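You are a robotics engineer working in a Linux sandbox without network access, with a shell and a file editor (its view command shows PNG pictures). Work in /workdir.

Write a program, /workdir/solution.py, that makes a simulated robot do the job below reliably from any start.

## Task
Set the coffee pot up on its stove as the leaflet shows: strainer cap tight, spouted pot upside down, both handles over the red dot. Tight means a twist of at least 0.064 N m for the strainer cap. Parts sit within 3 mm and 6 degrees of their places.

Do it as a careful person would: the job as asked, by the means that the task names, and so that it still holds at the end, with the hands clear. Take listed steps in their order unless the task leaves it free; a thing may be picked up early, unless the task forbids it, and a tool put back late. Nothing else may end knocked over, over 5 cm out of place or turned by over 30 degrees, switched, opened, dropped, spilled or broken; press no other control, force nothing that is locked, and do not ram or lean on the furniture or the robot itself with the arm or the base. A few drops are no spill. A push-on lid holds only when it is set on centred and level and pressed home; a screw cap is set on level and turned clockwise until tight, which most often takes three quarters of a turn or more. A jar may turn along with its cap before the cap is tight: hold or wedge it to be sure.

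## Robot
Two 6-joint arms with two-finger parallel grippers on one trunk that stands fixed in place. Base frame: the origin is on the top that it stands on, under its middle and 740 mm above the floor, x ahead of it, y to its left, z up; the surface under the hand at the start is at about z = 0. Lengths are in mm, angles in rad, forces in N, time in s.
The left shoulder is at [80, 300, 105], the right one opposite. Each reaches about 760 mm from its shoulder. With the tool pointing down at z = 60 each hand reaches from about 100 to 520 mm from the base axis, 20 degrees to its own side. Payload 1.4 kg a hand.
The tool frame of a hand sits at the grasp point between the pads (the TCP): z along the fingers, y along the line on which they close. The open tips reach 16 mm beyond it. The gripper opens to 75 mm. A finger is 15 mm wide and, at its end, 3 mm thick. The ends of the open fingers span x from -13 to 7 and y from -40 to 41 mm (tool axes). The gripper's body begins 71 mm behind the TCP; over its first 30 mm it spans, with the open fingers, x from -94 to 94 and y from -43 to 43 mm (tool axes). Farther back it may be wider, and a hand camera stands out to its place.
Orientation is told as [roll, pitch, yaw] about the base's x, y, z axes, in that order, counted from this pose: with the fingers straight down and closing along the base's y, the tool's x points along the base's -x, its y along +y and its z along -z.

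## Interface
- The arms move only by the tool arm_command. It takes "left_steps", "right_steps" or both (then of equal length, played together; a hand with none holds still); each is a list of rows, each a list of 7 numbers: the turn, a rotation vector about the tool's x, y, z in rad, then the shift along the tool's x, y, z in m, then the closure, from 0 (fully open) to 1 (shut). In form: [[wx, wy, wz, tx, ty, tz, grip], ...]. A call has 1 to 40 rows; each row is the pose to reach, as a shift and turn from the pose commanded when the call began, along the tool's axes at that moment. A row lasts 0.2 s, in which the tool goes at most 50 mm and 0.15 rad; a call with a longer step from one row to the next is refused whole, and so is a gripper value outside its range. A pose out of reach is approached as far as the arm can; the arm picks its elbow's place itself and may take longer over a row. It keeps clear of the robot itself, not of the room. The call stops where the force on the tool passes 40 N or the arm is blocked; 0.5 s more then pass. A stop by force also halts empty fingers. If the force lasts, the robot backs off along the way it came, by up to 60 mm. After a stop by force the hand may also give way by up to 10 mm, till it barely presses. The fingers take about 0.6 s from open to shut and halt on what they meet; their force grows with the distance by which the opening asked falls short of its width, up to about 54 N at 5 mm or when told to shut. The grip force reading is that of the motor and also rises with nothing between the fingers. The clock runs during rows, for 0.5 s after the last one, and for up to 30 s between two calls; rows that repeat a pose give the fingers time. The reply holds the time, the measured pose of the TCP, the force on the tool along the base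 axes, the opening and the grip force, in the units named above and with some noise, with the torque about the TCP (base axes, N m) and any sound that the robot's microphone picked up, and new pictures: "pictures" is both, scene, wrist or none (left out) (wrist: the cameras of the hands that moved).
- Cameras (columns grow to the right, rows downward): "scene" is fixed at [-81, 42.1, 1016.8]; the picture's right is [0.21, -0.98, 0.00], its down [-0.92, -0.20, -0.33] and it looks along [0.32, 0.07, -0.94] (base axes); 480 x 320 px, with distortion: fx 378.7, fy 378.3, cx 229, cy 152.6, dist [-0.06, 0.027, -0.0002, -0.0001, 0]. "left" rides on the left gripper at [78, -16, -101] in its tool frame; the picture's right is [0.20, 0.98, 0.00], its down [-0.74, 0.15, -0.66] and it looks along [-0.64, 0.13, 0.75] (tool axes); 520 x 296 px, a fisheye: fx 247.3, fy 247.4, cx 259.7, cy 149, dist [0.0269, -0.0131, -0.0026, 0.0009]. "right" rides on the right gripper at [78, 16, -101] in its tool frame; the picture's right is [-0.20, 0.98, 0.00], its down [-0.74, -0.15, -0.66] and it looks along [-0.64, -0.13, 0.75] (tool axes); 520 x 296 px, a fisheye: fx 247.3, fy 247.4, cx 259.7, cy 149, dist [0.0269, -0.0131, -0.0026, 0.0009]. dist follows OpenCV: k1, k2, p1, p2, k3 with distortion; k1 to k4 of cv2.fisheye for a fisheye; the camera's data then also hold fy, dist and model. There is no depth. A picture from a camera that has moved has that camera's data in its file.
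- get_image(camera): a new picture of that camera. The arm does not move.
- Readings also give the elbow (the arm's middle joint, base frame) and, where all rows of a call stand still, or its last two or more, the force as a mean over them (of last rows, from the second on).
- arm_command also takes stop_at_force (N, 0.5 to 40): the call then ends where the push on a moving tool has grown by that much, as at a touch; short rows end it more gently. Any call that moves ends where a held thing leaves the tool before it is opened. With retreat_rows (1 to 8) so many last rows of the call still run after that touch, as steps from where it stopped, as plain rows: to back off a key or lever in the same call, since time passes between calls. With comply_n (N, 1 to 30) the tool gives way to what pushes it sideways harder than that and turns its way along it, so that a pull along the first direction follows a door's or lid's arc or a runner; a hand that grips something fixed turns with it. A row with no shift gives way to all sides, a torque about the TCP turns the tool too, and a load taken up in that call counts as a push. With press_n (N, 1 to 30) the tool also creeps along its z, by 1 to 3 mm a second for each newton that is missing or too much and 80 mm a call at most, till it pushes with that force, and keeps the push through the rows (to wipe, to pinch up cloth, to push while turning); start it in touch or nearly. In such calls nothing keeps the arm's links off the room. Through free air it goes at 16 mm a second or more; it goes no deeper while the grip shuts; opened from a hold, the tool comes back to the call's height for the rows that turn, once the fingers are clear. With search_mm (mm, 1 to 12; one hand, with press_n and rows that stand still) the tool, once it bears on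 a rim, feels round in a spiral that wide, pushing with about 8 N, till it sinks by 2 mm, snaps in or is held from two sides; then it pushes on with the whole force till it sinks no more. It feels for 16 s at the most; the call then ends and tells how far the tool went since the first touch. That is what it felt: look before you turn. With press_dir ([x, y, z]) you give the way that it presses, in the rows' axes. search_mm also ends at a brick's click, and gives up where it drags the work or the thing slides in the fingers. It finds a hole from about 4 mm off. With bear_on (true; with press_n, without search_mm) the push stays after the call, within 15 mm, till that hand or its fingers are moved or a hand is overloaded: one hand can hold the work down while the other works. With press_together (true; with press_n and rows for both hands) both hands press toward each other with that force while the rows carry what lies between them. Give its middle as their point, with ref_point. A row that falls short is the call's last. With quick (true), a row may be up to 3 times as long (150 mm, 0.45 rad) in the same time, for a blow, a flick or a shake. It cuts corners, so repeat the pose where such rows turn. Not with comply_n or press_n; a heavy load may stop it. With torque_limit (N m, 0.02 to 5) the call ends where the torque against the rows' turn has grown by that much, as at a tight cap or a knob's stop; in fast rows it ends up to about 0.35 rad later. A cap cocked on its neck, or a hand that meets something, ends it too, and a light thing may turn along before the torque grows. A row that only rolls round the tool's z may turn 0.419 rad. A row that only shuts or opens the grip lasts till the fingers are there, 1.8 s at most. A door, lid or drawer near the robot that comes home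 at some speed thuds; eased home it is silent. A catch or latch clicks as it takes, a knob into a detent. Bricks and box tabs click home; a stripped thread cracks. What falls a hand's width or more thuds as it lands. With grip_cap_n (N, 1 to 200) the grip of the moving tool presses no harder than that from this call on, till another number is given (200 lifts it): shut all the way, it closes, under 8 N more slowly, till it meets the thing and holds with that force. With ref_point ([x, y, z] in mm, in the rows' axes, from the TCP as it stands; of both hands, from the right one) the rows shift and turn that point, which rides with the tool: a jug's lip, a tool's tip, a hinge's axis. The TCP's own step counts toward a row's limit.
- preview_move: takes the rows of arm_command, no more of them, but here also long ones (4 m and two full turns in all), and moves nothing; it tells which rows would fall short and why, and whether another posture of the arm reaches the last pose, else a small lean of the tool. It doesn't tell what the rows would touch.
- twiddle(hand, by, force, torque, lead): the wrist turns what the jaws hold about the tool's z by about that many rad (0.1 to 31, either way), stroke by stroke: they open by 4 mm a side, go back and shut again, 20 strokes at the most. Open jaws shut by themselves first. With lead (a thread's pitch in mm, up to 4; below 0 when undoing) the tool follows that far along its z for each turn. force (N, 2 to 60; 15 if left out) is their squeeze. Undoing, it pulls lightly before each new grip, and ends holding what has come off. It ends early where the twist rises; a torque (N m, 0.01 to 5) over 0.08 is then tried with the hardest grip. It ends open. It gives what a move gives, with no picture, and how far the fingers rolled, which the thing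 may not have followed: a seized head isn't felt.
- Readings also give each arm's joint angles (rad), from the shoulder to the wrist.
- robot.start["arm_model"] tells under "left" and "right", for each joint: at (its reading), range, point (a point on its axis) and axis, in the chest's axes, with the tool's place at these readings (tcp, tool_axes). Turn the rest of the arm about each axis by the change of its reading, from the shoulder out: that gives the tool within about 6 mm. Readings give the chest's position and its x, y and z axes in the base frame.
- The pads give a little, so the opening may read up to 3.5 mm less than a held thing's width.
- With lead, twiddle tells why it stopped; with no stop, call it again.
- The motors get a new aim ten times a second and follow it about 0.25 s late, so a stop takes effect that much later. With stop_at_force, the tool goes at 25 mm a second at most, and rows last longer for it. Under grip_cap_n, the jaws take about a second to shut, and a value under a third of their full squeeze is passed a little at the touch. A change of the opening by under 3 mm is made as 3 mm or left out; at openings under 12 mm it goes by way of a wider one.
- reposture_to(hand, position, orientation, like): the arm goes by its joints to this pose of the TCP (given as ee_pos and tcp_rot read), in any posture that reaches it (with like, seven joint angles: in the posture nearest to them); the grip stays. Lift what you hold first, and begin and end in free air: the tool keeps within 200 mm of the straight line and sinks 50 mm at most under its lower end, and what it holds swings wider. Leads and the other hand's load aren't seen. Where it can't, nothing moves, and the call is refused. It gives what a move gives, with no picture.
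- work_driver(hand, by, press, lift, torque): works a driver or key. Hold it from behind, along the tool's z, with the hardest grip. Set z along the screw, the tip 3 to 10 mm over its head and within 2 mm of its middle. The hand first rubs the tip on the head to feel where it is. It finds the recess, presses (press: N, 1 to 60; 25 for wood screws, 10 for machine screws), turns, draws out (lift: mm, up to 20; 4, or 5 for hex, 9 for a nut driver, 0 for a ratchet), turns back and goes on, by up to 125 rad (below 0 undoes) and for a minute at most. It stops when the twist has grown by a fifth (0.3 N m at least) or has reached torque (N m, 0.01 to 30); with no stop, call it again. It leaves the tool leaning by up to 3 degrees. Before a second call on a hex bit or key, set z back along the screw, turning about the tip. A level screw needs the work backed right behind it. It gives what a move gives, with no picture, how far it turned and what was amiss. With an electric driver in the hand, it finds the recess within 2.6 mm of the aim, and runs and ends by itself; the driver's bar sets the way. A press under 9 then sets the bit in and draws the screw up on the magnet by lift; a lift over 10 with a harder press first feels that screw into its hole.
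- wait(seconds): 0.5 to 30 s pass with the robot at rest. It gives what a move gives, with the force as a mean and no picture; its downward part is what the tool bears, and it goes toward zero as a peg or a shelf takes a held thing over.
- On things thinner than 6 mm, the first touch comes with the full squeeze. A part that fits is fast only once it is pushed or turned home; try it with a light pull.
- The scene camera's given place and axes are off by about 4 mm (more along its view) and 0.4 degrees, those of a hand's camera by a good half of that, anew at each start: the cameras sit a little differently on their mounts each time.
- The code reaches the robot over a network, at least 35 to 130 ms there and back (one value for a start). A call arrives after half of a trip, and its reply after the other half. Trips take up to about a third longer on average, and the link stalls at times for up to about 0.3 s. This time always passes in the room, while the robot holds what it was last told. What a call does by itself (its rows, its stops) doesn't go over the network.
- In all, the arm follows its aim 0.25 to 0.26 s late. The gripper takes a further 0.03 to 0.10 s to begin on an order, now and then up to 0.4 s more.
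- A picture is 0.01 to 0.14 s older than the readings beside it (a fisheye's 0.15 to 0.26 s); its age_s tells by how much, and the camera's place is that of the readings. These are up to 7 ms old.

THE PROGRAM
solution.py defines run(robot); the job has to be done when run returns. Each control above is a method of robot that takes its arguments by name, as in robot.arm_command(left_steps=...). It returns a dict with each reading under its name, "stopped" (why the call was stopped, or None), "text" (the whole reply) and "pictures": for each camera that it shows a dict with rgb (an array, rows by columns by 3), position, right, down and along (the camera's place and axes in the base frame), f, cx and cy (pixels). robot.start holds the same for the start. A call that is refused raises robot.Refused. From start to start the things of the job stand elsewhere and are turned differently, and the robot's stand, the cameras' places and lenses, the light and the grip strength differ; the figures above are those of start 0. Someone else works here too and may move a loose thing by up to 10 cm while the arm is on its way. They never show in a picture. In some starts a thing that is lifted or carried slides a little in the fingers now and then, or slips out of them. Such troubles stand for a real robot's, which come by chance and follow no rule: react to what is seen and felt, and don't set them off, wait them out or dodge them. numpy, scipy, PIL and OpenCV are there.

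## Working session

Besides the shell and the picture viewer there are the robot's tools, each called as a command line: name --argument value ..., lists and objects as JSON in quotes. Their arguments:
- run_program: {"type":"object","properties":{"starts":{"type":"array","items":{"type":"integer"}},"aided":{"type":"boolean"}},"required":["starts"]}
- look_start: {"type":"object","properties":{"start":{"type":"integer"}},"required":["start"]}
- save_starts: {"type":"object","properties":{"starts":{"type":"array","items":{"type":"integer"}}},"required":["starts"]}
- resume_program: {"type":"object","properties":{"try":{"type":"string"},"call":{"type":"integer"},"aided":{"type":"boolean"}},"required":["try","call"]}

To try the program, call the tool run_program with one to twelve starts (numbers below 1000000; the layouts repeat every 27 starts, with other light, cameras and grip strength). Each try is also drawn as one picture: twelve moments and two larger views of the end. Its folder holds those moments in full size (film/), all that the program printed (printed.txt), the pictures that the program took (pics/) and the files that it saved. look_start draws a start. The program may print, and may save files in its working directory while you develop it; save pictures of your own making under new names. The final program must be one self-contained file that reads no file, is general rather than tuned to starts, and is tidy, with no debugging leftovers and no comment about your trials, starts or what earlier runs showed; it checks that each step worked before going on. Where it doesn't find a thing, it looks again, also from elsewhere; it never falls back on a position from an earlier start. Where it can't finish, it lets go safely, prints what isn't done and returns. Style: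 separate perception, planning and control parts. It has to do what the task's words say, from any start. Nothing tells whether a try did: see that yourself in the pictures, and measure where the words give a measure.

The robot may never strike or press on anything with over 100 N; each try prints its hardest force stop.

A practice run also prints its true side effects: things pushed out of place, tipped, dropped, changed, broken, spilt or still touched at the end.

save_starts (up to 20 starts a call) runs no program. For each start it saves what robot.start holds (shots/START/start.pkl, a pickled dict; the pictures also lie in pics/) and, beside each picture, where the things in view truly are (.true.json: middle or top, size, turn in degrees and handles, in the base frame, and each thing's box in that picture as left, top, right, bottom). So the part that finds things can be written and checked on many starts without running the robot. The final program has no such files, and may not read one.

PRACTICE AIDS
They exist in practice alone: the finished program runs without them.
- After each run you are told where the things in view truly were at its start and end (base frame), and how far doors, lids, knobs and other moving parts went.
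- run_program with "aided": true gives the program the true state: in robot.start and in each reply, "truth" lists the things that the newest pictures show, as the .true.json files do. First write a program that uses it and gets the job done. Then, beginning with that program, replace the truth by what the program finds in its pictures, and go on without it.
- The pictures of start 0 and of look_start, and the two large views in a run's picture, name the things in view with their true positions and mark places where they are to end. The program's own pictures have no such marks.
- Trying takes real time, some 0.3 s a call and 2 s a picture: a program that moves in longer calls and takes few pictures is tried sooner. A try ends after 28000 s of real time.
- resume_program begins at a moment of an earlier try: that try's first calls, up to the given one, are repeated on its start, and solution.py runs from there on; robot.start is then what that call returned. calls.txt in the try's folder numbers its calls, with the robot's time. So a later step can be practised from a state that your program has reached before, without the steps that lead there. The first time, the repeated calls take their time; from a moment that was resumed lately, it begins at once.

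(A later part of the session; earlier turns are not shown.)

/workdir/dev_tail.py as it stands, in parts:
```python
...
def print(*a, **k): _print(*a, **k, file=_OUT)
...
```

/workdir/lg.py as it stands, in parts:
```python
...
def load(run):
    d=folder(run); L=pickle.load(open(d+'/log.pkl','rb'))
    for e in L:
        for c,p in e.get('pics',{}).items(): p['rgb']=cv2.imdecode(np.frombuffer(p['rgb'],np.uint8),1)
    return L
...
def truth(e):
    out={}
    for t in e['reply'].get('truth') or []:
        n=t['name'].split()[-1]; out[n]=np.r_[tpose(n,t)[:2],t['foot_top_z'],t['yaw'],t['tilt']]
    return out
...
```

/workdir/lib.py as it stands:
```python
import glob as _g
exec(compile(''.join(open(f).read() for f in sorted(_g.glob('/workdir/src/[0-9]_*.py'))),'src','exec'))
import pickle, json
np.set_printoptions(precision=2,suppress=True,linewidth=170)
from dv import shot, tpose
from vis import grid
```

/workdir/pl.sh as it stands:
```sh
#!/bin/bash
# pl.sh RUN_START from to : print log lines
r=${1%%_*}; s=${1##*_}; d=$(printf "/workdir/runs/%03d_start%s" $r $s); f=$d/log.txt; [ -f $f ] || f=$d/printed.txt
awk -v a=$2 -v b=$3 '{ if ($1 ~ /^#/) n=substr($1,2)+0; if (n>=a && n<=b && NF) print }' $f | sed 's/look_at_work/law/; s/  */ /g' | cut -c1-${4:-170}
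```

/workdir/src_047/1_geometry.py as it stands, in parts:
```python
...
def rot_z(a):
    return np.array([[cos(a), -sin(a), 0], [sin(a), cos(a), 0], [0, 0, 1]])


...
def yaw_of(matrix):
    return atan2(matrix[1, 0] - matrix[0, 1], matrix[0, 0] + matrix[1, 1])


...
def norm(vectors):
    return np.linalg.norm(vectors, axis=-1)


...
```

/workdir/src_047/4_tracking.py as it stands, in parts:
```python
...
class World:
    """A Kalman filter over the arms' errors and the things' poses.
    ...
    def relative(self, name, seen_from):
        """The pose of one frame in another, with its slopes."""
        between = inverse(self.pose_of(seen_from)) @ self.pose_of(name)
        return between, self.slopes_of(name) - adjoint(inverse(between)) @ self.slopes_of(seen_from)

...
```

```bash
cd /workdir && sed -n 175,342p src/2_models.py
```

```text
def arch(rest, radius, z, end):
    """The upper half of a rim of a lying part; the lower half mirrors the table, and does not show."""
    outward = ring(1, 0, 64)
    outward = outward[outward @ rest[2, :3] > 0.3]
    return Edge(radius * outward + (0, 0, z), outward + (0, 0, end), np.cross((0, 0, 1), outward), WARMTH, RISE, "arch", 0.0)


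def board_edges(z, side):
    corners = [(-54.6, -52.1, z), (98.4, -52.1, z), (98.4, 52.1, z), (-54.6, 52.1, z)]
    outward = [(0, -1, 0), (1, 0, 0), (0, 1, 0), (-1, 0, 0)]
    return [straight_edge(corners[k], corners[(k + 1) % 4], outward[k], BRIGHTNESS, RISE, side)
            for k in range(4)]


def can(handle_z, rims, extra=()):
    """The boiler and the pot: a metal can with a black handle."""
    return Thing(
        60, True,
        [cylinder(28, 0, 60), cylinder(7, 28, 88).placed(pose((0, 0, handle_z), rot_y(pi / 2))), *extra],
        rims + sides(7.0, (47, 0, handle_z), (86, 0, handle_z), BRIGHTNESS),
        [("metal", np.vstack([ring(21, 60, 10), ring(9, 60, 4)])),
         ("wood", ring(39, 60, 14)[1:]),
         ("dark grey", lattice((52, 62, 72, 82), [0], [handle_z])),
         ("wood", np.vstack([lattice((60, 80), (-17, 17), [handle_z]), (100, 0, handle_z)]))])


HANDLE_HEIGHT = {"boiler": 43.7, "pot": 15.4}
HANDLE_THICKNESS = 12.0
CANS = tuple(HANDLE_HEIGHT)
THINGS = {
    "stove": Thing(
        67, True,
        [box((-55, -52, 0), (98, 52, 14))]
        + [box((27, -2, 14), (39, 2, 67)).placed(upright(yaw=pi / 4 + k * pi / 2)) for k in range(4)],
        board_edges(14, "far") + board_edges(2.0, "near")
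        + [round_edge(27.2, 21.3, BRIGHTNESS, FALL, "far"), round_edge(23.95, 21.4, BRIGHTNESS, RISE, "near"),
           round_edge(7.05, 15.2, REDNESS, FALL, x=80.7, count=20)],
        [("brown", np.vstack([lattice((-46, 0, 44, 66, 90), (-43, 43), [14]),
                              lattice((-46, 44, 60), (-12, 12), [14])])),
         ("red", ring(2, 14, 3, 80.7)),
         ("wood", np.vstack([lattice((-40, 0, 40, 80), (-68, 68), [7]),
                             lattice((-71, 114), (-30, 30), [7])]))]),
    "burner": Thing(
        24, False, [cylinder(22, 0, 17), cylinder(17, 0, 24)],
        [round_edge(10.95, 24.7, WARMTH, RISE, drift=1.5), round_edge(21.75, 0.4, WARMTH, FALL, "foot")],
        [("metal", ring(4, 24, 4)), ("brass", ring(18, 21, 10)), ("wood", ring(38, 14, 10))]),
    "boiler": can(HANDLE_HEIGHT["boiler"], [round_edge(27.9, 59.9, WARMTH, RISE, drift=0.55, count=64),
                                            round_edge(28.0, 0, BRIGHTNESS, END_OF_SMOOTH, "foot", count=64)]),
    "basket": Thing(
        68, False, [cylinder(26, 0, 50), cylinder(28, 49, 53), cylinder(23.5, 50, 68)],
        [round_edge(21.05, 68.7, BRIGHTNESS, RISE, drift=1.3), round_edge(28.1, 52.6, WARMTH, RISE, "near"),
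         round_edge(24.45, 58.5, BRIGHTNESS, DARK_LINE, "near"), round_edge(25.05, 0.5, WARMTH, FALL, "foot")],
        [("brown", np.vstack([ring(14, 66, 8), ring(5, 66, 3)])), ("thin metal", ring(24.5, 64, 12)),
         ("wood", ring(43, 58, 12))]),
    "cap": Thing(
        13, False, [cylinder(25.4, 0, 12.5)],
        [round_edge(25.1, 13.2, WARMTH, RISE, drift=4.0, count=64), round_edge(25.4, 0, WARMTH, FALL, "foot"),
         round_edge(3.8, 13.7, BRIGHTNESS, DARK_LINE, "close", drift=1.9, count=12),
         round_edge(11.9, 13.7, BRIGHTNESS, DARK_LINE, "close", drift=1.9, count=32)],
        [("bright metal", ring(21, 13, 10)), ("metal", ring(10, 13, 6)), ("wood", ring(33, 12, 12))]),
    "pot": can(HANDLE_HEIGHT["pot"], [round_edge(28.0, 59.7, WARMTH, RISE, drift=3.3, count=64),
                                      round_edge(27.7, -1.5, WARMTH, FALL, "foot")],
               [box((-59, -5, 14), (-28, 5, 56))]),
}

# A way in which a thing rests on the table: its pose over the spot, and what shows of it then.
Posture = namedtuple("Posture", "rest edges patches")


def resting(name, rotation):
    """The pose of a thing, turned so, with its middle over the origin and its lowest point on the table."""
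    turned = pose(rotation=rotation) @ upright(z=-THINGS[name].height / 2)
    return raised(turned, -min(solid.placed(turned).outline()[:, 2].min() for solid in THINGS[name].solids))


def lying_can(name, mouth, side):
    """A can on its side, with the end of its handle on the table. Its mouth is its lower (-1) or upper end."""
    z, rest = HANDLE_HEIGHT[name], resting(name, rot_y(0.235) @ rot_x(side * pi / 2))
    return Posture(
        rest,
        [arch(rest, 27.8, 0, -1), arch(rest, 27.8, 60, 1), round_edge(27.6, 30 + 30 * mouth, WARMTH, RISE, "far", end=mouth),
         *sides(28, (0, 0, 0), (0, 0, 60), WARMTH, "flank"), *sides(5.9, (47, 0, z), (86, 0, z), WARMTH, "flank")],
        [("metal", lattice((-10, 0, 10), [0], (16, 30, 44))), ("dark grey", lattice((52, 62, 72, 82), [0], [z])),
         ("wood", np.vstack([lattice((60, 80), [0], (z - 17, z + 17)), lattice((-15, 15), [0], (-20, 80))]))])


def lying_basket(tilt):
    rest = resting("basket", rot_x(tilt))
    return Posture(
        rest,
        [arch(rest, 25, 0, -1), arch(rest, 22.7, 68, 1), round_edge(24.6, 0, WARMTH, RISE, "far", end=-1),
         round_edge(21.3, 68.4, BRIGHTNESS, RISE, "near"), round_edge(22.3, 68, WARMTH, RISE, "far"),
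         round_edge(25.3, 50, BRIGHTNESS, DARK_LINE, "near", end=-1), *sides(25.2, (0, 0, 0), (0, 0, 48), WARMTH, "flank")],
        [("metal", lattice((-9, 0, 9), [0], (12, 25, 38, 50))),
         ("wood", np.vstack([lattice((-42, 42), [0], (8, 34, 60)), lattice((-12, 12), [0], (-18, 86))]))])


def fallen_burner(tilt, brass, wood):
    return Posture(
        resting("burner", rot_x(tilt)),
        [brass_contour(21.8, 0.3, -pi / 2, 0), brass_contour(21.8, 17, 0, 0.7), brass_contour(17, 23, 0.7, pi / 2),
         *sides(21.8, (0, 0, 0), (0, 0, 17), WARMTH, "flank", 4, FALL), round_edge(10.95, 24.7, WARMTH, RISE, count=20)],
        [("brass", brass), ("wood", wood)])


POSTURES = {name: [Posture(np.eye(4), thing.edges, thing.patches)] for name, thing in THINGS.items()}
POSTURES["burner"] += [
    fallen_burner(pi / 2, lattice((-12, 0, 12), (-10, 10), [9]), ring(40, 0, 10) @ rot_x(pi / 2) + (0, 0, 12)),
    fallen_burner(pi, np.vstack([ring(15, 0, 8), ring(5, 0, 3)]), ring(38, 8, 10))]
POSTURES["boiler"] += [POSTURES["boiler"][0]._replace(rest=resting("boiler", rot_y(radians(32)))),
                       lying_can("boiler", 1, -1), lying_can("boiler", 1, 1)]
POSTURES["pot"] += [lying_can("pot", -1, -1), lying_can("pot", -1, 1)]
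POSTURES["basket"] += [
    lying_basket(radians(87)), lying_basket(radians(111)),
    Posture(resting("basket", rot_x(pi)),
            [round_edge(25, 0, WARMTH, RISE, end=-1), round_edge(28.1, 49.5, WARMTH, RISE, "near", end=-1)],
            [("metal", np.vstack([ring(17, 0, 8), ring(6, 0, 3)])), ("wood", ring(37, 0, 12))])]


def middle_of(name, place):
    return carry(place, (0, 0, THINGS[name].height / 2))


def is_upright(place):
    return tilt_of(place) < 0.2


def is_lying(place):
    return abs(place[2, 2]) < 0.7


def posture_of(name, place):
    return max(POSTURES[name], key=lambda posture: posture.rest[2, :3] @ place[2, :3])


# The leaflet leans back from its foot at y = -96; the wall is behind it.
LEAFLET_FACE = pose((0, -96, 0), rot_x(radians(60)))
LEAFLET_SOLIDS = [box((-212, 0, -12), (212, 308, 0)).placed(LEAFLET_FACE),
                  box((-212, -20, 0), (212, 98, 130)), box((-212, 50, 0), (212, 98, 265))]
WALL, WALL_BEHIND_LEAFLET = box((-1500, 0, 0), (1500, 900, 900)), 115
LEAFLET_PATCHES = [
    ("bright metal", carry(LEAFLET_FACE, np.vstack([lattice(range(-190, 200, 38), [12], [0]),
                                                    lattice((-196, 196), (30, 130, 170, 280), [0]),
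                                                    lattice((-100, 2, 100), (50, 110, 200), [0])]))),
    ("brown", carry(LEAFLET_FACE, [(-140, 190, 0), (-160, 194, 0), (65, 45, 0), (180, 52, 0),
                                   (125, 50, 0), (175, 90, 0), (125, 92, 0)])),
    ("wood", np.vstack([lattice(range(-200, 201, 50), [-112], [0]), lattice((-232, 232), [-90], [0])]))]

# How a part goes on: what carries it, its seat above that thing's foot, its play there, and the
# heights above the seat at which it first meets that thing and from which it finds its own way.
# How it is held: its width, the height of the finger ends above its foot, how far behind them its
# axis passes, and the best lean of the hand.
Part = namedtuple("Part", "base seat play entry guided width tip_height depth lean")
PARTS = {
    "burner": Part("stove", 16, 1.2, 51, 4.0, 44, 12.5, 2, 0.38),
    "boiler": Part("stove", 56, 1.2, 11, 4.0, 56, 32, 10, 0.1),
    "basket": Part("boiler", 10, 0.5, 50, 3.0, 47, 57.5, 5, 0.1),
    "cap": Part("basket", 64.2, 0.3, 4, 2.3, 51, 3.5, 5, 0.1),
    "pot": Part("basket", 53, 0.8, 18, 3.0, 56, 30, 10, 0.1),
}
GRIP_DEPTH = {name: THINGS[name].height - part.tip_height for name, part in PARTS.items()}
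THREAD_PITCH, THREAD_LENGTH = 3.0, 6.0

# Pressed down this hard, the basket does not turn along: while the cap runs free, and till it is tight.
LIGHT_PRESS, FULL_PRESS = 16.0, 27.0
```

```bash
cd /workdir && cat > t_off.py <<'E'
exec(open('lg.py').read().split("if __name__")[0])
import glob
rows=[]
for run in sys.argv[1:]:
  for d in sorted(glob.glob('runs/%03d_start*'%int(run))):
    try: L=pickle.load(open(d+'/log.pkl','rb'))
    except Exception: continue
    ks=[e for e in L if e['call']=='look']
    if not ks: continue
    k=ks[-1]; w=World(); w.__dict__.update({a:dict(b) for a,b in k['after'].items()})
    if w.parent.get('pot')!='basket': continue
    T={}
    for e in L:
        if 'reply' in e: T.update(truth(e))
    R=rot_z(-radians(T['stove'][4]))[:2,:2]
    r=[]
    for n in ('boiler','basket','cap','pot'):
        m=w.relative(n,'stove')[0]; r+=[m[:2,3],R@(T[n][:2]-T['stove'][:2]),m[:2,2]*57.3]
    rows.append(r)
A=np.array(rows); print(A.shape)
np.save('/tmp/off.npy',A)
names=['boiler','basket','cap','pot']
for i,n in enumerate(names):
    e,t=A[:,3*i],A[:,3*i+1]
    print(n,'est rms',e.std(0).round(2),'true rms',t.std(0).round(2),'mean',e.mean(0).round(2),t.mean(0).round(2),'slope',round((e*t).sum()/(e*e).sum(),2),'resid',(t-e).std(0).round(2), 'true>2.5:',(norm(t)>2.5).sum(),'>3:',(norm(t)>3).sum())
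for a,b in ((0,1),(1,2),(1,3),(0,3)):
    d=A[:,3*b+1]-A[:,3*a+1]; de=A[:,3*b]-A[:,3*a]; base=A[:,3*a]
    print(names[b],'-',names[a],'true rms',d.std(0).round(2),'est rms',de.std(0).round(2),'slope on est base',round((d*base).sum()/(base*base).sum(),2),round((de*base).sum()/(base*base).sum(),2))
print('tilt vs offset', (A[:,2]*A[:,0]).sum()/(A[:,0]**2).sum(), A[:,2].std(0))
E
python3 t_off.py 39 40 42 44 45 46 47
```

```text
(80, 12, 2)
boiler est rms [0.73 0.7 ] true rms [0.86 0.85] mean [-0.1  -0.02] [-0.24 -0.02] slope 0.92 resid [0.59 0.54] true>2.5: 0 >3: 0
basket est rms [0.83 0.78] true rms [1.01 1.07] mean [-0.07  0.01] [-0.27  0.08] slope 1.06 resid [0.57 0.63] true>2.5: 2 >3: 0
cap est rms [0.84 0.8 ] true rms [1.01 1.07] mean [-0.11 -0.  ] [-0.27  0.08] slope 1.04 resid [0.58 0.64] true>2.5: 2 >3: 0
pot est rms [0.97 0.95] true rms [1.2 1.1] mean [-0.11 -0.01] [-0.31 -0.  ] slope 1.03 resid [0.68 0.54] true>2.5: 6 >3: 1
basket - boiler true rms [0.56 0.54] est rms [0.19 0.23] slope on est base 0.27 0.1
cap - basket true rms [0. 0.] est rms [0.08 0.1 ] slope on est base 0.0 0.01
pot - basket true rms [0.55 0.54] est rms [0.37 0.41] slope on est base 0.13 0.09
pot - boiler true rms [0.78 0.68] est rms [0.43 0.46] slope on est base 0.39 0.21
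tilt vs offset 0.011525084733228571 [0.032 0.023]
```

View /workdir/start0/pics/000_scene.png

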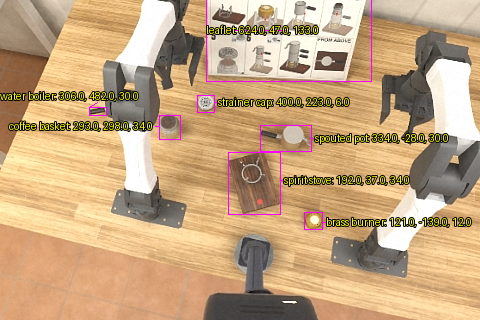

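```bash
cd /workdir && ls start0 start0/pics shots/0 shots/0/pics; cat shots/0/pics/*scene.true.json | head -c 2500
```

```text
shots/0:
pics
start.pkl

shots/0/pics:
000_left.json
000_left.png
000_left.true.json
000_right.json
000_right.png
000_right.true.json
000_scene.json
000_scene.png
000_scene.true.json

start0:
pics

start0/pics:
000_left.json
000_left.png
000_right.json
000_right.png
000_scene.json
000_scene.png
{"time_s": 0.0, "things": [{"name": "spirit stove", "centre": [192.0, 37.0, 34.0], "size": [153.0, 104.0, 67.0], "yaw": -153.0, "tilt": 0, "foot_top_z": [0.0, 67.0], "box": [228, 152, 280, 214]}, {"name": "brass burner", "centre": [121.0, -139.0, 12.0], "size": [44.0, 44.0, 24.0], "yaw": -110.0, "tilt": 0, "foot_top_z": [0.0, 24.0], "box": [304, 212, 322, 229]}, {"name": "water boiler", "centre": [306.0, 482.0, 30.0], "size": [116.0, 56.0, 60.0], "yaw": 114.0, "tilt": 0, "foot_top_z": [0.0, 60.0], "box": [89, 107, 106, 115]}, {"name": "coffee basket", "centre": [293.0, 298.0, 34.0], "size": [56.0, 56.0, 68.0], "yaw": 109.0, "tilt": 0, "foot_top_z": [0.0, 68.0], "box": [159, 115, 180, 139]}, {"name": "spouted pot", "centre": [334.0, -28.0, 30.0], "size": [147.0, 56.0, 60.0], "yaw": 87.0, "tilt": 0, "foot_top_z": [0.0, 60.0], "box": [260, 125, 311, 151]}, {"name": "strainer cap", "centre": [400.0, 223.0, 6.0], "size": [51.0, 51.0, 13.0], "yaw": 168.0, "tilt": 0, "foot_top_z": [0.0, 13.0], "box": [197, 95, 214, 112]}, {"name": "leaflet", "centre": [624.0, 47.0, 133.0], "size": [420.0, 193.0, 265.0], "yaw": -81.0, "tilt": 0, "foot_top_z": [0.0, 265.0], "box": [206, -19, 371, 81]}]}
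```

```bash
cd /workdir && sed -n 1,80p dev_tail.py | cut -c1-170; sed -n 1,40p lg.py | cut -c1-170
```

```text
# ---------------------------------------------------------------- development harness
import pickle as _pk, traceback as _tb, copy as _cp, sys as _sys
np.set_printoptions(precision=2, suppress=True, linewidth=200)
import io as _io
_OUT = _io.StringIO(); _print = print
def print(*a, **k): _print(*a, **k, file=_OUT)
_LOG = []; _S = {'n': 0, 'truth': {}}
def _truth(t):
    n = t['name'].split()[-1]; a = np.radians(t['yaw']); o = {'boiler': -30, 'pot': -14.5, 'stove': -21.5}.get(n, 0)
    return n, np.array([t['centre'][0] + o * cos(a), t['centre'][1] + o * sin(a), t['foot_top_z'][0], t['yaw'], t['tilt']])
def _where():
    f = _sys._getframe(2); out = []
    while f:
        if isinstance(f.f_locals.get('self'), (Job, Survey, Handling, Screwing)) and f.f_code.co_name[0] != '_': out.append(f.f_code.co_name)
        f = f.f_back
    return '<'.join(out[:3])
class _Robot:
    def __init__(s, r): s.r = r; s.start = r.start; s.Refused = r.Refused
    def __getattr__(s, name):
        def call(**k):
            try: o = getattr(s.r, name)(**k)
            except s.Refused as x: print('#%d REFUSED' % _S['n'], name, x); raise
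            _S['n'] += 1
            e = {'n': _S['n'], 'call': name, 'args': k, 'where': _where(), 'reply': {a: b for a, b in o.items() if a not in ('pictures', 'arm_model')}}
            if o.get('pictures'):
                e['pics'] = {c: {**p, 'rgb': cv2.imencode('.png', np.asarray(p['rgb']))[1].tobytes()} for c, p in o['pictures'].items()}
            if 'job' in _S: e['cmd'] = {h: a.commanded for h, a in _S['job'].crew.arms.items()}
            _LOG.append(e)
            if o.get('truth'): _S['truth'] = dict(_truth(t) for t in o['truth'] if 'foot_top_z' in t)
            txt = o.get('text', '')
            snd = [l for l in txt.splitlines() if 'sound' in l.lower() or 'heard' in l.lower()]
            if o.get('stopped') or snd: print('#%d' % _S['n'], 'STOP/SOUND', o.get('stopped'), snd, e['where'])
            return o
        return call
_SKIP = ('robot', 'eyes', 'world', 'lag', 'reply', 'crew', 'arms', 'survey', 'handling', 'screwing', 'last_picture', 'stack', 'search')
def _objects(job):
    o = {'job': job, 'world': job.world, 'eyes': job.eyes, 'survey': job.survey, 'handling': job.handling, 'screwing': job.screwing, 'crew': job.crew, 'stack': job.stack}
    for h, a in job.crew.arms.items(): o[h] = a; o[h + ' lag'] = a.lag
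    return o
def checkpoint(_, label, **more):
    more = {k: (tuple(v) if isinstance(v, tuple) else v) for k, v in more.items()}
    print('#%d checkpoint' % _S['n'], label, *(['%s lean %.2f merit %.0f' % (more['transfer'][1], to_polar('left', more['transfer'][2])[4], more['transfer'][0])] if 'tran
    _LOG.append({'n': _S['n'], 'call': 'checkpoint', 'label': label, 'more': more, 'fixtures': [(f.frame, f.half, f.is_round) for f in _S['job'].eyes.fixtures],
                 'state': _cp.deepcopy({n: {k: v for k, v in o.__dict__.items() if k not in _SKIP and k != 'fixtures'} for n, o in _objects(_S['job']).items()})})
def restore(job, path, n):
    e = [e for e in _pk.load(open(path, 'rb')) if e['call'] == 'checkpoint' and e['n'] == n][-1]; _S['n'] = n
    for name, o in _objects(job).items(): o.__dict__.update(e['state'].get(name, {}))
    for a in job.crew.arms.values(): a.reply = {}
    job.eyes.fixtures = [Solid(*f) for f in e['fixtures']]
    return e
_fit0, _look0, _init0, _follow0, _press0 = Eyes.fit, Crew.look, Job.__init__, Arm.follow, Arm.press_along
def _fit(s, name, *a, **k):
    f = _fit0(s, name, *a, **k)
    if f: _S.setdefault('fits', []).append('%s %.2f/%d/%.0f' % (name[:3], f.support, len(f.slopes), f.surprise))
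    return f
def _look(s, hand, *first):
    _S['fits'] = []; w = s.world
    before = _cp.deepcopy(w.__dict__)
    r = _look0(s, hand, *first)
    _LOG.append({'n': _S['n'], 'call': 'look', 'hand': hand, 'first': first, 'before': before, 'after': _cp.deepcopy({k_: v for k_, v in w.__dict__.items() if k_ != 'cova
    extra = ''; T = _S['truth']
    for name in first[:1]:
        if name in PARTS and PARTS[name].base in w.things() and w.parent[name] is not None:
            m = _S['job'].stack.miss_of(name)
            if norm(m[:2, 3]) < 25:
                extra = ' MISS %s y%.1f t%.1f' % (m[:3, 3].round(1), np.degrees(yaw_of(m)) * THINGS[name].has_yaw, np.degrees(-m[2, 0] if name == 'boiler' else tilt_of(m)
                if name in T and b in T and 'stove' in T:
                    extra += ' true %s y%.0f t%.0f' % ((rot_z(-radians(T['stove'][3])) @ (T[name][:3] - T[b][:3]) - (0, 0, PARTS[name].seat)).round(1), wrap(radians(T[nam
    print('#%d %s %s %s |' % (_S['n'], _where().replace('expect<', '').split('<')[0], hand[0], ','.join(first)), ' '.join(_S['fits']), ('NOT SEEN %s' % (set(first) - r)) 
    return r
def _init(s, robot): _init0(s, robot); _S['job'] = s
def _follow(s, tools, *a, **k):
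    q = s.world.joints_at(s.hand, tools[-1]); r = _follow0(s, tools, *a, **k)
    if _VERBOSE: print('#%d   move %s' % (_S['n'], s.hand[0]), 'to', tools[-1][:3, 3].round(0), 'err', (s.tool[:3, 3] - tools[-1][:3, 3]).round(1), 'dq', ((s.joints - q) 
    return r
def _press(s, tools, push):
    r = _press0(s, tools, push); J = jacobian(s.hand, s.joints); J[:3] /= 1000
    W = np.linalg.solve(J.T, JOINT_STIFFNESS * (s.joints - joints_for(s.hand, s.commanded) - s.lag.expected(0)))
from lib import *
import glob,sys
def folder(run):
    a=str(run).split('_'); return glob.glob('/workdir/runs/%03d_start%s'%(int(a[0]),a[1] if len(a)>1 else '*'))[0]
def load(run):
    d=folder(run); L=pickle.load(open(d+'/log.pkl','rb'))
    for e in L:
        for c,p in e.get('pics',{}).items(): p['rgb']=cv2.imdecode(np.frombuffer(p['rgb'],np.uint8),1)
    return L
def calls(L): return {e['n']:e for e in L if 'reply' in e}
def looks(L): return {e['n']:e for e in L if e['call']=='look'}
def truth(e):
    out={}
    for t in e['reply'].get('truth') or []:
        n=t['name'].split()[-1]; out[n]=np.r_[tpose(n,t)[:2],t['foot_top_z'],t['yaw'],t['tilt']]
    return out
def rebuild(L,n,which='after'):
    k=looks(L)[n]; w=World(); w.__dict__.update({a:(dict(b) if isinstance(b,dict) else b.copy()) for a,b in k['before'].items()})
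    if which=='after': w.__dict__.update({a:dict(b) for a,b in k['after'].items()})
    e=Eyes(w); e.opening=dict(k['opening']); e.leaflet=k['leaflet']; h=k['hand']
    return w,e,h,e.prepare(h,calls(L)[n]['pics'][h])
def draw(L,n,scale=1,over=True):
    c=calls(L)[n]; im=cv2.resize(list(c['pics'].values())[0]['rgb'][...,::-1],None,fx=scale,fy=scale,interpolation=cv2.INTER_CUBIC).copy()
    if n in looks(L) and over:
        w,e,h,p=rebuild(L,n)
        for name in w.things():
            g=w.relative(name,(h,'camera'))[0]; o=e.outline_of(name,p,g)
            for u in p.pixels(carry(g,o.points)): cv2.circle(im,tuple(int(x) for x in ((u+.5)*scale-.5)*8),8 if scale>1 else 5,(0,255,0),-1,cv2.LINE_AA,3)
    cv2.putText(im,str(n),(40,20),0,.6,(255,0,255),2); return im
def state(run,n):
    """world, eyes, stack at a checkpoint"""
    L=pickle.load(open(folder(run)+'/log.pkl','rb')); e=[e for e in L if e['call']=='checkpoint' and e['n']==n][-1]
    w=World(); w.__dict__.update(e['state']['world']); ey=Eyes(w); ey.__dict__.update(e['state']['eyes']); ey.fixtures=[Solid(*f) for f in e['fixtures']]
    ey.fixtures[:len(MAST)+len(ARM_STANDS)]=MAST+ARM_STANDS
    st=Stack(w); st.__dict__.update(e['state']['stack']); return w,ey,st,e['more']
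if __name__=='__main__':
    L=load(sys.argv[1]); ns=[int(x) for x in sys.argv[2].split(',')]; sc=float(sys.argv[3]) if len(sys.argv)>3 else 1
    for n in ns: print(n,{k:v.round(0).tolist() for k,v in truth(calls(L)[n]).items() if k!='leaflet'} if len(sys.argv)>4 else '')
    cv2.imwrite('v/a.png',grid([draw(L,n,sc) for n in ns],3 if sc<=1 else 2))
```

```bash
cd /workdir && cat src/7_control.py
```

```text
# ======================================================================================
# Control
# ======================================================================================

# The most that a row moves: the TCP in mm, the tool and any joint in rad.
BRISK, CARRYING, GENTLE = (38, 0.125, 0.16), (22, 0.08, 0.11), (5, 0.04, 0.04)
MAX_ROWS = 40


class Lag:
    """How far each joint stays behind its command: by a bias, and by friction against its way."""

    def __init__(self):
        self.values = np.column_stack([[0, 0, 0.004, 0, 0, 0], [0.005, 0.009, 0.009, 0.008, 0.005, 0.006]])
        self.covariances = np.tile(np.diag([0.004, 0.002]) ** 2, (6, 1, 1))

    def expected(self, ways):
        return self.values[:, 0] - ways * self.values[:, 1]

    def loosen(self, bias):
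        self.covariances += np.diag([bias, bias / 4]) ** 2

    def learn(self, ways, lags, scatter):
        for j in np.nonzero(ways)[0]:
            row = np.array([1.0, -ways[j]])
            shared = self.covariances[j] @ row
            gain = shared / (row @ shared + scatter ** 2)
            self.values[j] += gain * np.clip(lags[j] - row @ self.values[j], -0.01, 0.01)
            self.covariances[j] -= np.outer(gain, shared)
        self.values[:, 1] = self.values[:, 1].clip(0.001, 0.03)


class Arm:
    """Drives one arm, so that its tool truly gets where it is sent."""

    def __init__(self, robot, eyes, hand):
        self.robot, self.eyes, self.world, self.hand = robot, eyes, eyes.world, hand
        self.lag = Lag()
        self.commanded = None
        self.closure = 0.0
        self.take(robot.start)

    @property
    def joints(self):
        return self.world.joints[self.hand]

    @property
    def tool(self):
        return self.world.pose_of(self.hand)

    @property
    def opening(self):
        return self.eyes.opening[self.hand]

    @property
    def resting_command(self):
        return self.joints - self.lag.expected(0)

    def take(self, reply):
        """Takes in the readings; the TCP's position is finer than the joint angles."""
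        q = np.array(reply[f"{self.hand}_joint angles"], float)[MOVING_JOINTS]
        miss = reply[f"{self.hand}_ee_pos"] - tool_pose(self.hand, q)[:3, 3]
        self.world.move_joints(self.hand, q + np.linalg.pinv(jacobian(self.hand, q)[:3]) @ miss)
        self.eyes.opening[self.hand] = float(reply[f"{self.hand}_gripper_width"])
        self.reply = reply

    def anchor(self):
        """Commands the pose that the arm has, so that its command is known."""
        self.commanded = tool_pose(self.hand, self.resting_command)
        angles = Rotation.from_matrix(self.commanded[:3, :3] @ DOWN).as_euler("xyz")
        try:
            self.take(self.robot.reposture_to(hand=self.hand, position=self.commanded[:3, 3].tolist(),
                                              orientation=angles.tolist()))
        except self.robot.Refused:
            self.lag.loosen(0.01)

    def play(self, commands, closures=None, **options):
        """Sends joint commands as rows."""
        if self.commanded is None:
            self.anchor()
        tools = [tool_pose(self.hand, q) for q in commands]
        closures = [self.closure] * len(tools) if closures is None else closures
        twists = [to_twist(inverse(self.commanded) @ tool) for tool in tools]
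        rows = [[*map(float, twist[3:]), *map(float, twist[:3] / 1000), float(closure)]
                for twist, closure in zip(twists, closures)]
        try:
            reply = self.robot.arm_command(**{f"{self.hand}_steps": rows}, **options)
        except self.robot.Refused as refusal:
            self.commanded = None
            raise Trouble(f"a move of the {self.hand} arm was refused: {refusal}") from refusal
        self.take(reply)
        self.commanded, self.closure = tools[-1], closures[-1]
        if "would meet" in reply["text"]:
            self.eyes.barred[self.hand].append(commands[-1])
        if reply["stopped"] or "out of reach" in reply["text"]:
            self.commanded = None
            raise Trouble(f"the {self.hand} arm was stopped: {reply['stopped'] or 'out of reach'}")

    def timed(self, waypoints, speed):
        """Splits joint waypoints into runs of rows, each with a soft start and end."""
        tools = [tool_pose(self.hand, q) for q in waypoints]
        twists = np.array([to_twist(inverse(a) @ b) for a, b in zip(tools, tools[1:])])
        steps = np.column_stack([norm(twists[:, :3]), norm(twists[:, 3:]), np.abs(np.diff(waypoints, axis=0)).max(1)])
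        clock = np.concatenate([[0], np.cumsum((steps / speed).max(1) + 1e-6)])
        runs = int(max(clock[-1] / (MAX_ROWS - 8), norm(twists[:, 3:]).sum() / 2.8)) + 1
        length = clock[-1] / runs
        count = next(n for n in range(1, MAX_ROWS) if self.paces(n).sum() >= length)
        times = np.cumsum(self.paces(count)) * length / self.paces(count).sum()
        return [np.column_stack([np.interp(run * length + times, clock, joint) for joint in waypoints.T])
                for run in range(runs)]

    @staticmethod
    def paces(count):
        return np.minimum(np.minimum(np.arange(1, count + 1), np.arange(count, 0, -1)) / 3, 1)

    def waypoints(self, tools):
        joints = [self.world.joints_at(self.hand, tool) for tool in tools]
        if not all(map(is_in_range, joints)):
            raise Trouble(f"a pose is out of the {self.hand} arm's reach")
        return np.array(joints)

    def leading(self, start, run):
        """Commands that lead each joint by its lag, and the way in which each joint turns last."""
        commands, ways, turning_point = [], np.zeros(6), start
        for q in run:
            has_moved = (np.abs(q - turning_point) > 0.0004) | ((q - turning_point) * ways > 0)
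            ways = np.where(has_moved, np.sign(q - turning_point), ways)
            turning_point = np.where(has_moved, q, turning_point)
            commands.append(q - self.lag.expected(ways))
        return commands, ways

    def follow(self, tools, speed, is_free=True, look=False):
        """Goes through true poses of the tool; at the end the joints slacken."""
        runs = self.timed(np.vstack([self.joints, self.waypoints(tools)]), speed)
        for run in runs:
            start = self.joints
            commands, ways = self.leading(start, run)
            self.play(commands + [commands[-1], commands[-1], run[-1] - self.lag.expected(0)],
                      **({"pictures": "wrist"} if look and run is runs[-1] else {}))
            if is_free:
                extent = min(norm(run[-1] - start), 0.5)
                self.lag.loosen(0.0004 + 0.004 * extent)
                self.lag.learn(ways, self.joints - commands[-1], 0.003 + 0.008 * extent)

    def go(self, tool, speed=GENTLE, **options):
        self.follow(straight_line(self.tool, tool), speed, **options)

    def press_along(self, tools, push):
        """Follows poses while pressing straight down with a force, which stays on.

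        Returns the clockwise twist that the hand then exerts, with the friction of its joints, in N m.
        """
        run = self.waypoints(tools)
        commands = [command + press_offset(self.hand, q, push) for command, q in zip(self.leading(run[0], run)[0], run)]
        self.play(self.ramp_to(commands[0]) + commands[1:] + commands[-1:] * 3)
        return self.reply[f"{self.hand}_wrist_torque"][2]

    def ramp_to(self, command):
        if self.commanded is None:
            self.anchor()
        start = joints_for(self.hand, self.commanded)
        return list(np.linspace(start, command, min(int(np.abs(command - start).max() / 0.025), 25) + 2)[1:])

    def relax(self):
        """Takes a push off."""
        self.play(self.ramp_to(self.resting_command))

    def set_opening(self, opening, rows=3, **options):
        closures = np.linspace(self.closure, 1 - np.clip(opening / FULL_OPENING, 0, 1), rows + 1)[1:].tolist()
        self.play([self.resting_command] * (rows + 2), closures + closures[-1:] * 2, **options)
        self.lag.loosen(0.002)

    def picture(self):
        """The hand's newest picture."""
        pictures = self.reply.get("pictures") or self.robot.get_image(camera=self.hand)["pictures"]
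        self.reply = {}
        return self.eyes.prepare(self.hand, pictures[self.hand])


class Crew:
    """Both arms, and what is known of the table."""

    def __init__(self, robot):
        self.robot = robot
        self.world = World()
        self.eyes = Eyes(self.world)
        self.arms = {hand: Arm(robot, self.eyes, hand) for hand in HANDS}
        self.last_picture = None

    def space(self, hand):
        return Space(self.eyes, hand).mind_other_arm(self.eyes)

    def nearest_hand(self, name):
        return min(HANDS, key=lambda hand: norm(self.world.pose_of(name)[:3, 3] - self.world.pose_of(hand)[:3, 3]))

    def travel(self, hand, tool, margin=ROUTE_MARGIN, look=False):
        """Goes to a pose round everything in the way; if need be, the other arm makes more room."""
        arm = self.arms[hand]
        try:
            route = self.space(hand).route(arm.tool, tool, margin)
        except NoWay:
            self.park(other_hand(hand), 1.3)
            route = self.space(hand).route(arm.tool, tool, margin / 2)
        arm.follow(route, CARRYING if self.world.held_by(hand) else BRISK, look=look)

    def park(self, hand, swing=0.5):
        """Draws an arm up and outward, out of the other one's way."""
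        arm, space = self.arms[hand], self.space(hand)
        tool = parking_place(space, swing)
        if norm(to_twist(inverse(arm.tool) @ tool)) > 30:
            try:
                route = space.route(arm.tool, tool, 25)
            except NoWay:
                route = space.route(arm.tool, tool, ROUTE_MARGIN / 2)
            arm.follow(route, BRISK)

    def look(self, hand, *wanted):
        """Takes in a picture of a hand's camera. Returns the things that were found in it."""
        self.last_picture = self.arms[hand].picture()
        return self.eyes.observe(hand, self.last_picture, wanted)

    def face(self, hand, point, margin, **choices):
        """Brings a hand's camera over a point. Tells whether that was possible."""
        self.park(other_hand(hand))
        tool = best_view(self.space(hand), point, margin, **choices)
        if tool is None:
            return False
        try:
            self.travel(hand, tool, margin, look=True)
        except NoWay:
            return False
        return True

    def sees(self, hand, name):
        """Looks for a thing, which may show itself or by what it carries."""
        return bool(self.look(hand, name) & set(self.world.with_riders(name)))

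    def view(self, hand, name, turn, margin):
        """Goes to look at a thing from close by. Tells whether it was found."""
        return self.face(hand, middle_of(name, self.world.pose_of(name)), margin, turn=turn) and self.sees(hand, name)
```

```bash
cd /workdir && cat > t_stage.py <<'E'
exec(open('lg.py').read().split("if __name__")[0])
import glob
rows=[]
for run in sys.argv[1:]:
  for d in sorted(glob.glob('runs/%03d_start*'%int(run))):
    try: L=pickle.load(open(d+'/log.pkl','rb'))
    except Exception: continue
    T={}; out={}; nre=0
    for e in L:
        if 'reply' in e: T.update(truth(e))
        if e['call']=='checkpoint' and 'held' not in e['label']:
            w=World(); w.__dict__.update(e['state']['world'])
            if w.parent.get('boiler')=='stove':
                R=rot_z(-radians(T['stove'][4]))[:2,:2]
                out.setdefault(e['label'],[]).append(np.r_[w.relative('boiler','stove')[0][:2,3],R@(T['boiler'][:2]-T['stove'][:2]),np.degrees(yaw_of(w.relative('boiler','stove')[0]))])
    ks=["the basket in the boiler","the cap on the basket","the cap tight","the boiler's handle over the dot","the pot on top","the pot's handle over the dot"]
    if all(k in out for k in ks):
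        rows.append([out[k][0] for k in ks]+[out[ks[3]][-1]])
        if len(out[ks[3]])>1: print(d[5:],[o[[0,1,4]].round(1).tolist() for o in out[ks[3]]],'->',out[ks[4]][0][[0,1,4]].round(1))
A=np.array(rows); print(A.shape)
for i,k in enumerate(ks): print('%-36s'%k,'est mean',A[:,i,:2].mean(0).round(2),'rms',A[:,i,:2].std(0).round(2),'true',A[:,i,2:4].mean(0).round(2),A[:,i,2:4].std(0).round(2),'yaw',A[:,i,4].mean().round(1),A[:,i,4].std().round(1))
for i in range(5): print(i,'step est',(A[:,i+1,:2]-A[:,i,:2]).mean(0).round(2),(A[:,i+1,:2]-A[:,i,:2]).std(0).round(2),'true',(A[:,i+1,2:4]-A[:,i,2:4]).std(0).round(2))
print(np.sort(norm(A[:,3,:2])).round(1))
E
python3 t_stage.py 42 44 45 46 47
```

```text
042_start70 [[1.0, 1.1, -3.3], [-0.5, 1.7, 0.1]] -> [-0.6  1.2  0. ]
042_start71 [[-0.1, -1.4, 3.3], [0.0, -0.8, 0.6]] -> [ 0.1 -0.9 -0.4]
042_start73 [[1.4, -0.3, -0.1], [-0.0, 0.4, 0.1]] -> [ 0.1  0.4 -0.1]
042_start74 [[-0.2, -1.9, 1.9], [-0.8, 0.8, 0.1]] -> [-0.6  0.8  0.2]
042_start76 [[-0.9, 0.9, -3.8], [-0.1, -0.7, 0.6]] -> [-0.1 -0.7  0.6]
042_start77 [[-0.2, 0.3, -3.4], [0.3, 0.5, -0.2]] -> [0.3 0.6 0.1]
042_start78 [[0.5, 0.5, 2.8], [-1.1, -0.1, -1.0]] -> [-1.1 -0.1 -0.5]
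042_start80 [[-1.0, 0.3, 1.8], [-0.6, 0.4, 0.0]] -> [-0.8  0.4 -2. ]
044_start82 [[1.4, -0.2, -6.1], [0.3, 0.7, -0.0]] -> [0.2 0.6 0.7]
044_start83 [[0.7, 1.5, -0.1], [-0.7, -0.5, 0.2]] -> [-0.7 -0.5  0.7]
044_start87 [[0.3, 1.7, 2.7], [-0.7, -0.4, 0.4]] -> [-1.1 -0.6  0.2]
044_start89 [[-1.5, 0.2, 1.0], [-0.4, 0.4, -0.8]] -> [-0.5  0.4 -0.4]
044_start92 [[1.4, -0.8, 1.8], [0.5, -0.3, 0.0]] -> [ 0.5 -0.3 -1.3]
045_start101 [[-0.0, -2.0, 2.7], [0.0, -0.4, 0.2]] -> [-0.  -0.3 -0.2]
045_start102 [[0.5, 1.1, -4.7], [-1.1, 0.5, -0.2]] -> [-1.3  0.5 -0.4]
045_start104 [[-0.1, 1.0, -6.0], [0.1, 0.1, -0.1]] -> [0.4 0.3 0.4]
045_start93 [[1.1, -0.6, -0.1], [0.6, -0.2, 0.2]] -> [ 0.7 -0.3 -1.1]
045_start95 [[-0.2, -1.4, -5.0], [-1.8, -0.1, 0.2]] -> [-1.6 -0.1 -0.3]
045_start96 [[0.3, 1.6, 1.4], [-1.2, -0.0, -0.0]] -> [-1.1 -0.1  0.5]
045_start99 [[-0.6, 0.3, -5.4], [-1.2, -0.4, -0.6]] -> [-1.2 -0.3 -0.6]
046_start105 [[1.1, -1.5, 2.9], [-1.6, -0.4, -0.5]] -> [-1.5 -0.3 -0. ]
046_start106 [[-1.8, 0.2, 1.8], [-0.9, 0.2, -0.1]] -> [-0.9  0.2  1.4]
046_start109 [[-0.1, -1.3, -3.4], [0.2, 0.5, -0.1]] -> [-0.   0.3 -1.6]
046_start111 [[-0.4, 1.0, 2.5], [-1.3, -0.5, 0.1]] -> [-0.8 -0.5 -0.7]
046_start113 [[0.9, 2.0, 2.5], [-1.4, 0.3, 0.8]] -> [-1.4  0.4  0.8]
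047_start110 [[0.2, 1.1, -0.2], [-1.0, 0.3, -0.4]] -> [-0.9  0.3  0.1]
047_start117 [[0.6, -1.3, 3.2], [0.3, -1.4, 0.5]] -> [ 0.4 -1.3 -0.2]
047_start118 [[0.5, 1.6, -3.6], [-0.9, -0.1, -0.8]] -> [-0.9 -0.  -0.2]
047_start119 [[-0.1, -2.0, 1.6], [-0.1, -0.1, 0.3]] -> [ 0.1 -0.2 -0.3]
047_start120 [[1.9, -0.3, -0.3], [-0.8, -0.4, -0.1]] -> [-0.6 -0.5 -0.2]
047_start122 [[-0.1, -1.7, -3.1], [-0.5, -0.9, 0.6]] -> [-0.7 -0.9  0.2]
047_start123 [[1.2, 0.3, 3.4], [-0.9, -0.2, -1.1]] -> [-0.9 -0.2 -0.5]
047_start124 [[0.9, -0.0, -6.3], [0.2, 0.0, -0.2]] -> [ 0.5 -0.1  0.3]
047_start125 [[-0.6, -0.3, 1.7], [-0.0, 0.1, 0.0]] -> [ 0.1 -0.1 -1. ]
047_start126 [[1.4, 0.5, -6.9], [-1.4, 0.1, -0.1]] -> [-1.5  0.2 -0.2]
(58, 7, 5)
the basket in the boiler             est mean [0.   0.04] rms [0.49 0.47] true [-0.09 -0.1 ] [0.65 0.67] yaw 3.4 0.4
the cap on the basket                est mean [-0.13  0.08] rms [0.77 0.56] true [-0.29  0.08] [0.82 0.78] yaw 3.1 0.8
the cap tight                        est mean [-0.07  0.11] rms [0.8  0.72] true [-0.15  0.02] [0.87 0.73] yaw 3.1 0.9
the boiler's handle over the dot     est mean [0.2 0.1] rms [0.82 1.11] true [0.1  0.02] [0.75 0.99] yaw -0.0 3.1
the pot on top                       est mean [-0.27  0.06] rms [0.74 0.75] true [-0.24 -0.05] [0.87 0.8 ] yaw -0.6 0.9
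the pot's handle over the dot        est mean [-0.15  0.05] rms [0.77 0.76] true [-0.25 -0.08] [0.86 0.83] yaw -0.7 1.0
0 step est [-0.13  0.04] [0.54 0.51] true [0.63 0.67]
1 step est [0.06 0.03] [0.45 0.41] true [0.48 0.56]
2 step est [ 0.27 -0.01] [1.05 1.14] true [1.01 0.98]
3 step est [-0.48 -0.05] [0.91 0.9 ] true [0.8  0.81]
4 step est [ 0.13 -0.  ] [0.41 0.27] true [0.06 0.13]
[0.3 0.4 0.5 0.6 0.6 0.6 0.7 0.7 0.7 0.8 0.8 0.9 0.9 1.  1.1 1.1 1.1 1.1 1.1 1.1 1.2 1.2 1.3 1.3 1.3 1.3 1.3 1.4 1.4 1.4 1.4 1.4 1.4 1.5 1.5 1.5 1.5 1.5 1.6 1.6 1.6 1.6
 1.6 1.7 1.7 1.7 1.7 1.7 1.8 1.8 1.8 1.9 1.9 1.9 2.  2.  2.1 2.3]
```

```bash
cd /workdir && cat >> t_stage.py <<'E'
re=np.array([not np.allclose(a[3],a[6]) for a in A])
for nm,m in (('re-set',re),('not',~re)):
    print(nm,m.sum(),'est',A[m,5,:2].mean(0).round(2),A[m,5,:2].std(0).round(2),'true',A[m,5,2:4].mean(0).round(2),A[m,5,2:4].std(0).round(2))
E
python3 t_stage.py 39 40 42 44 45 46 47 | tail -2; python3 t_off.py 45 46 47 | tail -9; ./pl.sh 47_126 205 228 170
```

```text
re-set 41 est [-0.36 -0.07] [0.7  0.61] true [-0.36 -0.11] [0.87 0.63]
not 40 est [0.08 0.13] [0.82 0.88] true [-0.12  0.07] [0.84 1.01]
boiler est rms [0.73 0.64] true rms [0.92 0.75] mean [-0.22 -0.08] [-0.33 -0.12] slope 1.0 resid [0.58 0.43] true>2.5: 0 >3: 0
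basket est rms [0.85 0.75] true rms [1.02 0.91] mean [-0.2  -0.03] [-0.41 -0.09] slope 1.04 resid [0.48 0.56] true>2.5: 0 >3: 0
cap est rms [0.85 0.75] true rms [1.02 0.91] mean [-0.23 -0.06] [-0.41 -0.09] slope 1.04 resid [0.48 0.57] true>2.5: 0 >3: 0
pot est rms [0.99 0.91] true rms [1.36 1.1 ] mean [-0.21 -0.08] [-0.47 -0.14] slope 1.16 resid [0.69 0.56] true>2.5: 5 >3: 1
basket - boiler true rms [0.52 0.49] est rms [0.2  0.22] slope on est base 0.21 0.12
cap - basket true rms [0. 0.] est rms [0.07 0.08] slope on est base 0.0 0.0
pot - basket true rms [0.59 0.59] est rms [0.35 0.41] slope on est base 0.31 0.08
pot - boiler true rms [0.78 0.7 ] est rms [0.4  0.44] slope on est base 0.54 0.25
tilt vs offset 0.01159495716808413 [0.031 0.024]
#207 press twist 0.14 lag-twist 0.32 F [-1.6, -2.2, 24.2] err [-1.2 1.3 -4.4]
#208 press twist 0.13 lag-twist 0.47 F [-0.9, -1.3, 23.1] err [-1.3 1.4 -5. ]
#209 press twist 0.14 lag-twist 0.42 F [-2.1, -1.6, 23.6] err [-0.9 1.4 -5.5]
#210 press twist 0.16 lag-twist 0.32 F [-1.7, -1.9, 23.7] err [-1.2 1.8 -6.3]
#211 press twist 0.25 lag-twist 0.41 F [-1.1, -1.6, 24.5] err [-1.7 2.6 -6.1]
#212 press twist 0.19 lag-twist 0.37 F [-2.2, -1.9, 24.5] err [-2.1 3. -6.3]
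#213 press twist 0.19 lag-twist 0.29 F [-1.7, -1.6, 23.1] err [-2.1 3.4 -6.7]
#216 look l cap | cap 0.98/64/4 sto 0.93/57/4 boi 1.00/24/8 bas 0.95/19/1 MISS [ 0.1 -0.3 -0.3] y-0.0 t0.7 true [ 0. 0. -6.2] y-0 t0
#216 checkpoint the boiler's handle over the dot
#217 sightings l boiler | boi 0.96/24/0 sto 0.96/79/0 bas 1.00/21/1 cap 0.95/64/1 MISS [1.4 0.4 0. ] y-7.1 t0.0 true [0.4 0.6 0. ] y-7 t0
#219 watch r boiler | sto 0.86/51/0 bas 0.89/19/0 cap 0.97/64/0 NOT SEEN {'boiler'} MISS [ 1.3 0.3 -0. ] y-7.1 t0.0 true [0.4 0.6 0. ] y-7 t0
#220 watch r boiler | sto 0.90/50/0 bas 0.89/19/0 cap 1.00/64/0 NOT SEEN {'boiler'} MISS [ 1.3 0.3 -0. ] y-7.1 t0.0 true [0.4 0.6 0. ] y-7 t0
#221 watch r boiler | sto 0.90/49/0 bas 1.00/17/0 cap 1.00/55/2 NOT SEEN {'boiler'} MISS [ 1.4 0.4 -0. ] y-7.0 t-0.0 true [0.4 0.6 0. ] y-7 t0
#222 watch r boiler | sto 0.94/49/0 bas 0.94/17/0 cap 0.96/55/1 NOT SEEN {'boiler'} MISS [ 1.5 0.4 -0. ] y-7.0 t-0.0 true [0.4 0.6 0. ] y-7 t0
#224 grip r boiler | sto 0.85/46/2 cap 1.00/36/1 NOT SEEN {'boiler'} MISS [1.5 0.4 0. ] y-6.9 t-0.2 true [0.4 0.6 0. ] y-7 t0
#225 law r boiler,stove | sto 0.96/49/0 cap 1.00/38/0 NOT SEEN {'boiler'} MISS [-0.6 0.2 1.8] y-0.1 t1.8 true [-0.9 0.2 -1. ] y-1 t2
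#226 law r boiler,stove | sto 0.98/50/3 cap 1.00/38/0 NOT SEEN {'boiler'} MISS [-0.6 -0.2 1.7] y-0.2 t2.1 true [ 0. 0.6 -2. ] y-1 t2
#227 law r boiler,stove | sto 0.96/50/0 cap 1.00/38/0 NOT SEEN {'boiler'} MISS [-0.3 -0. 0.8] y-0.0 t2.0 true [ 0. 0.1 -3. ] y0 t2
```

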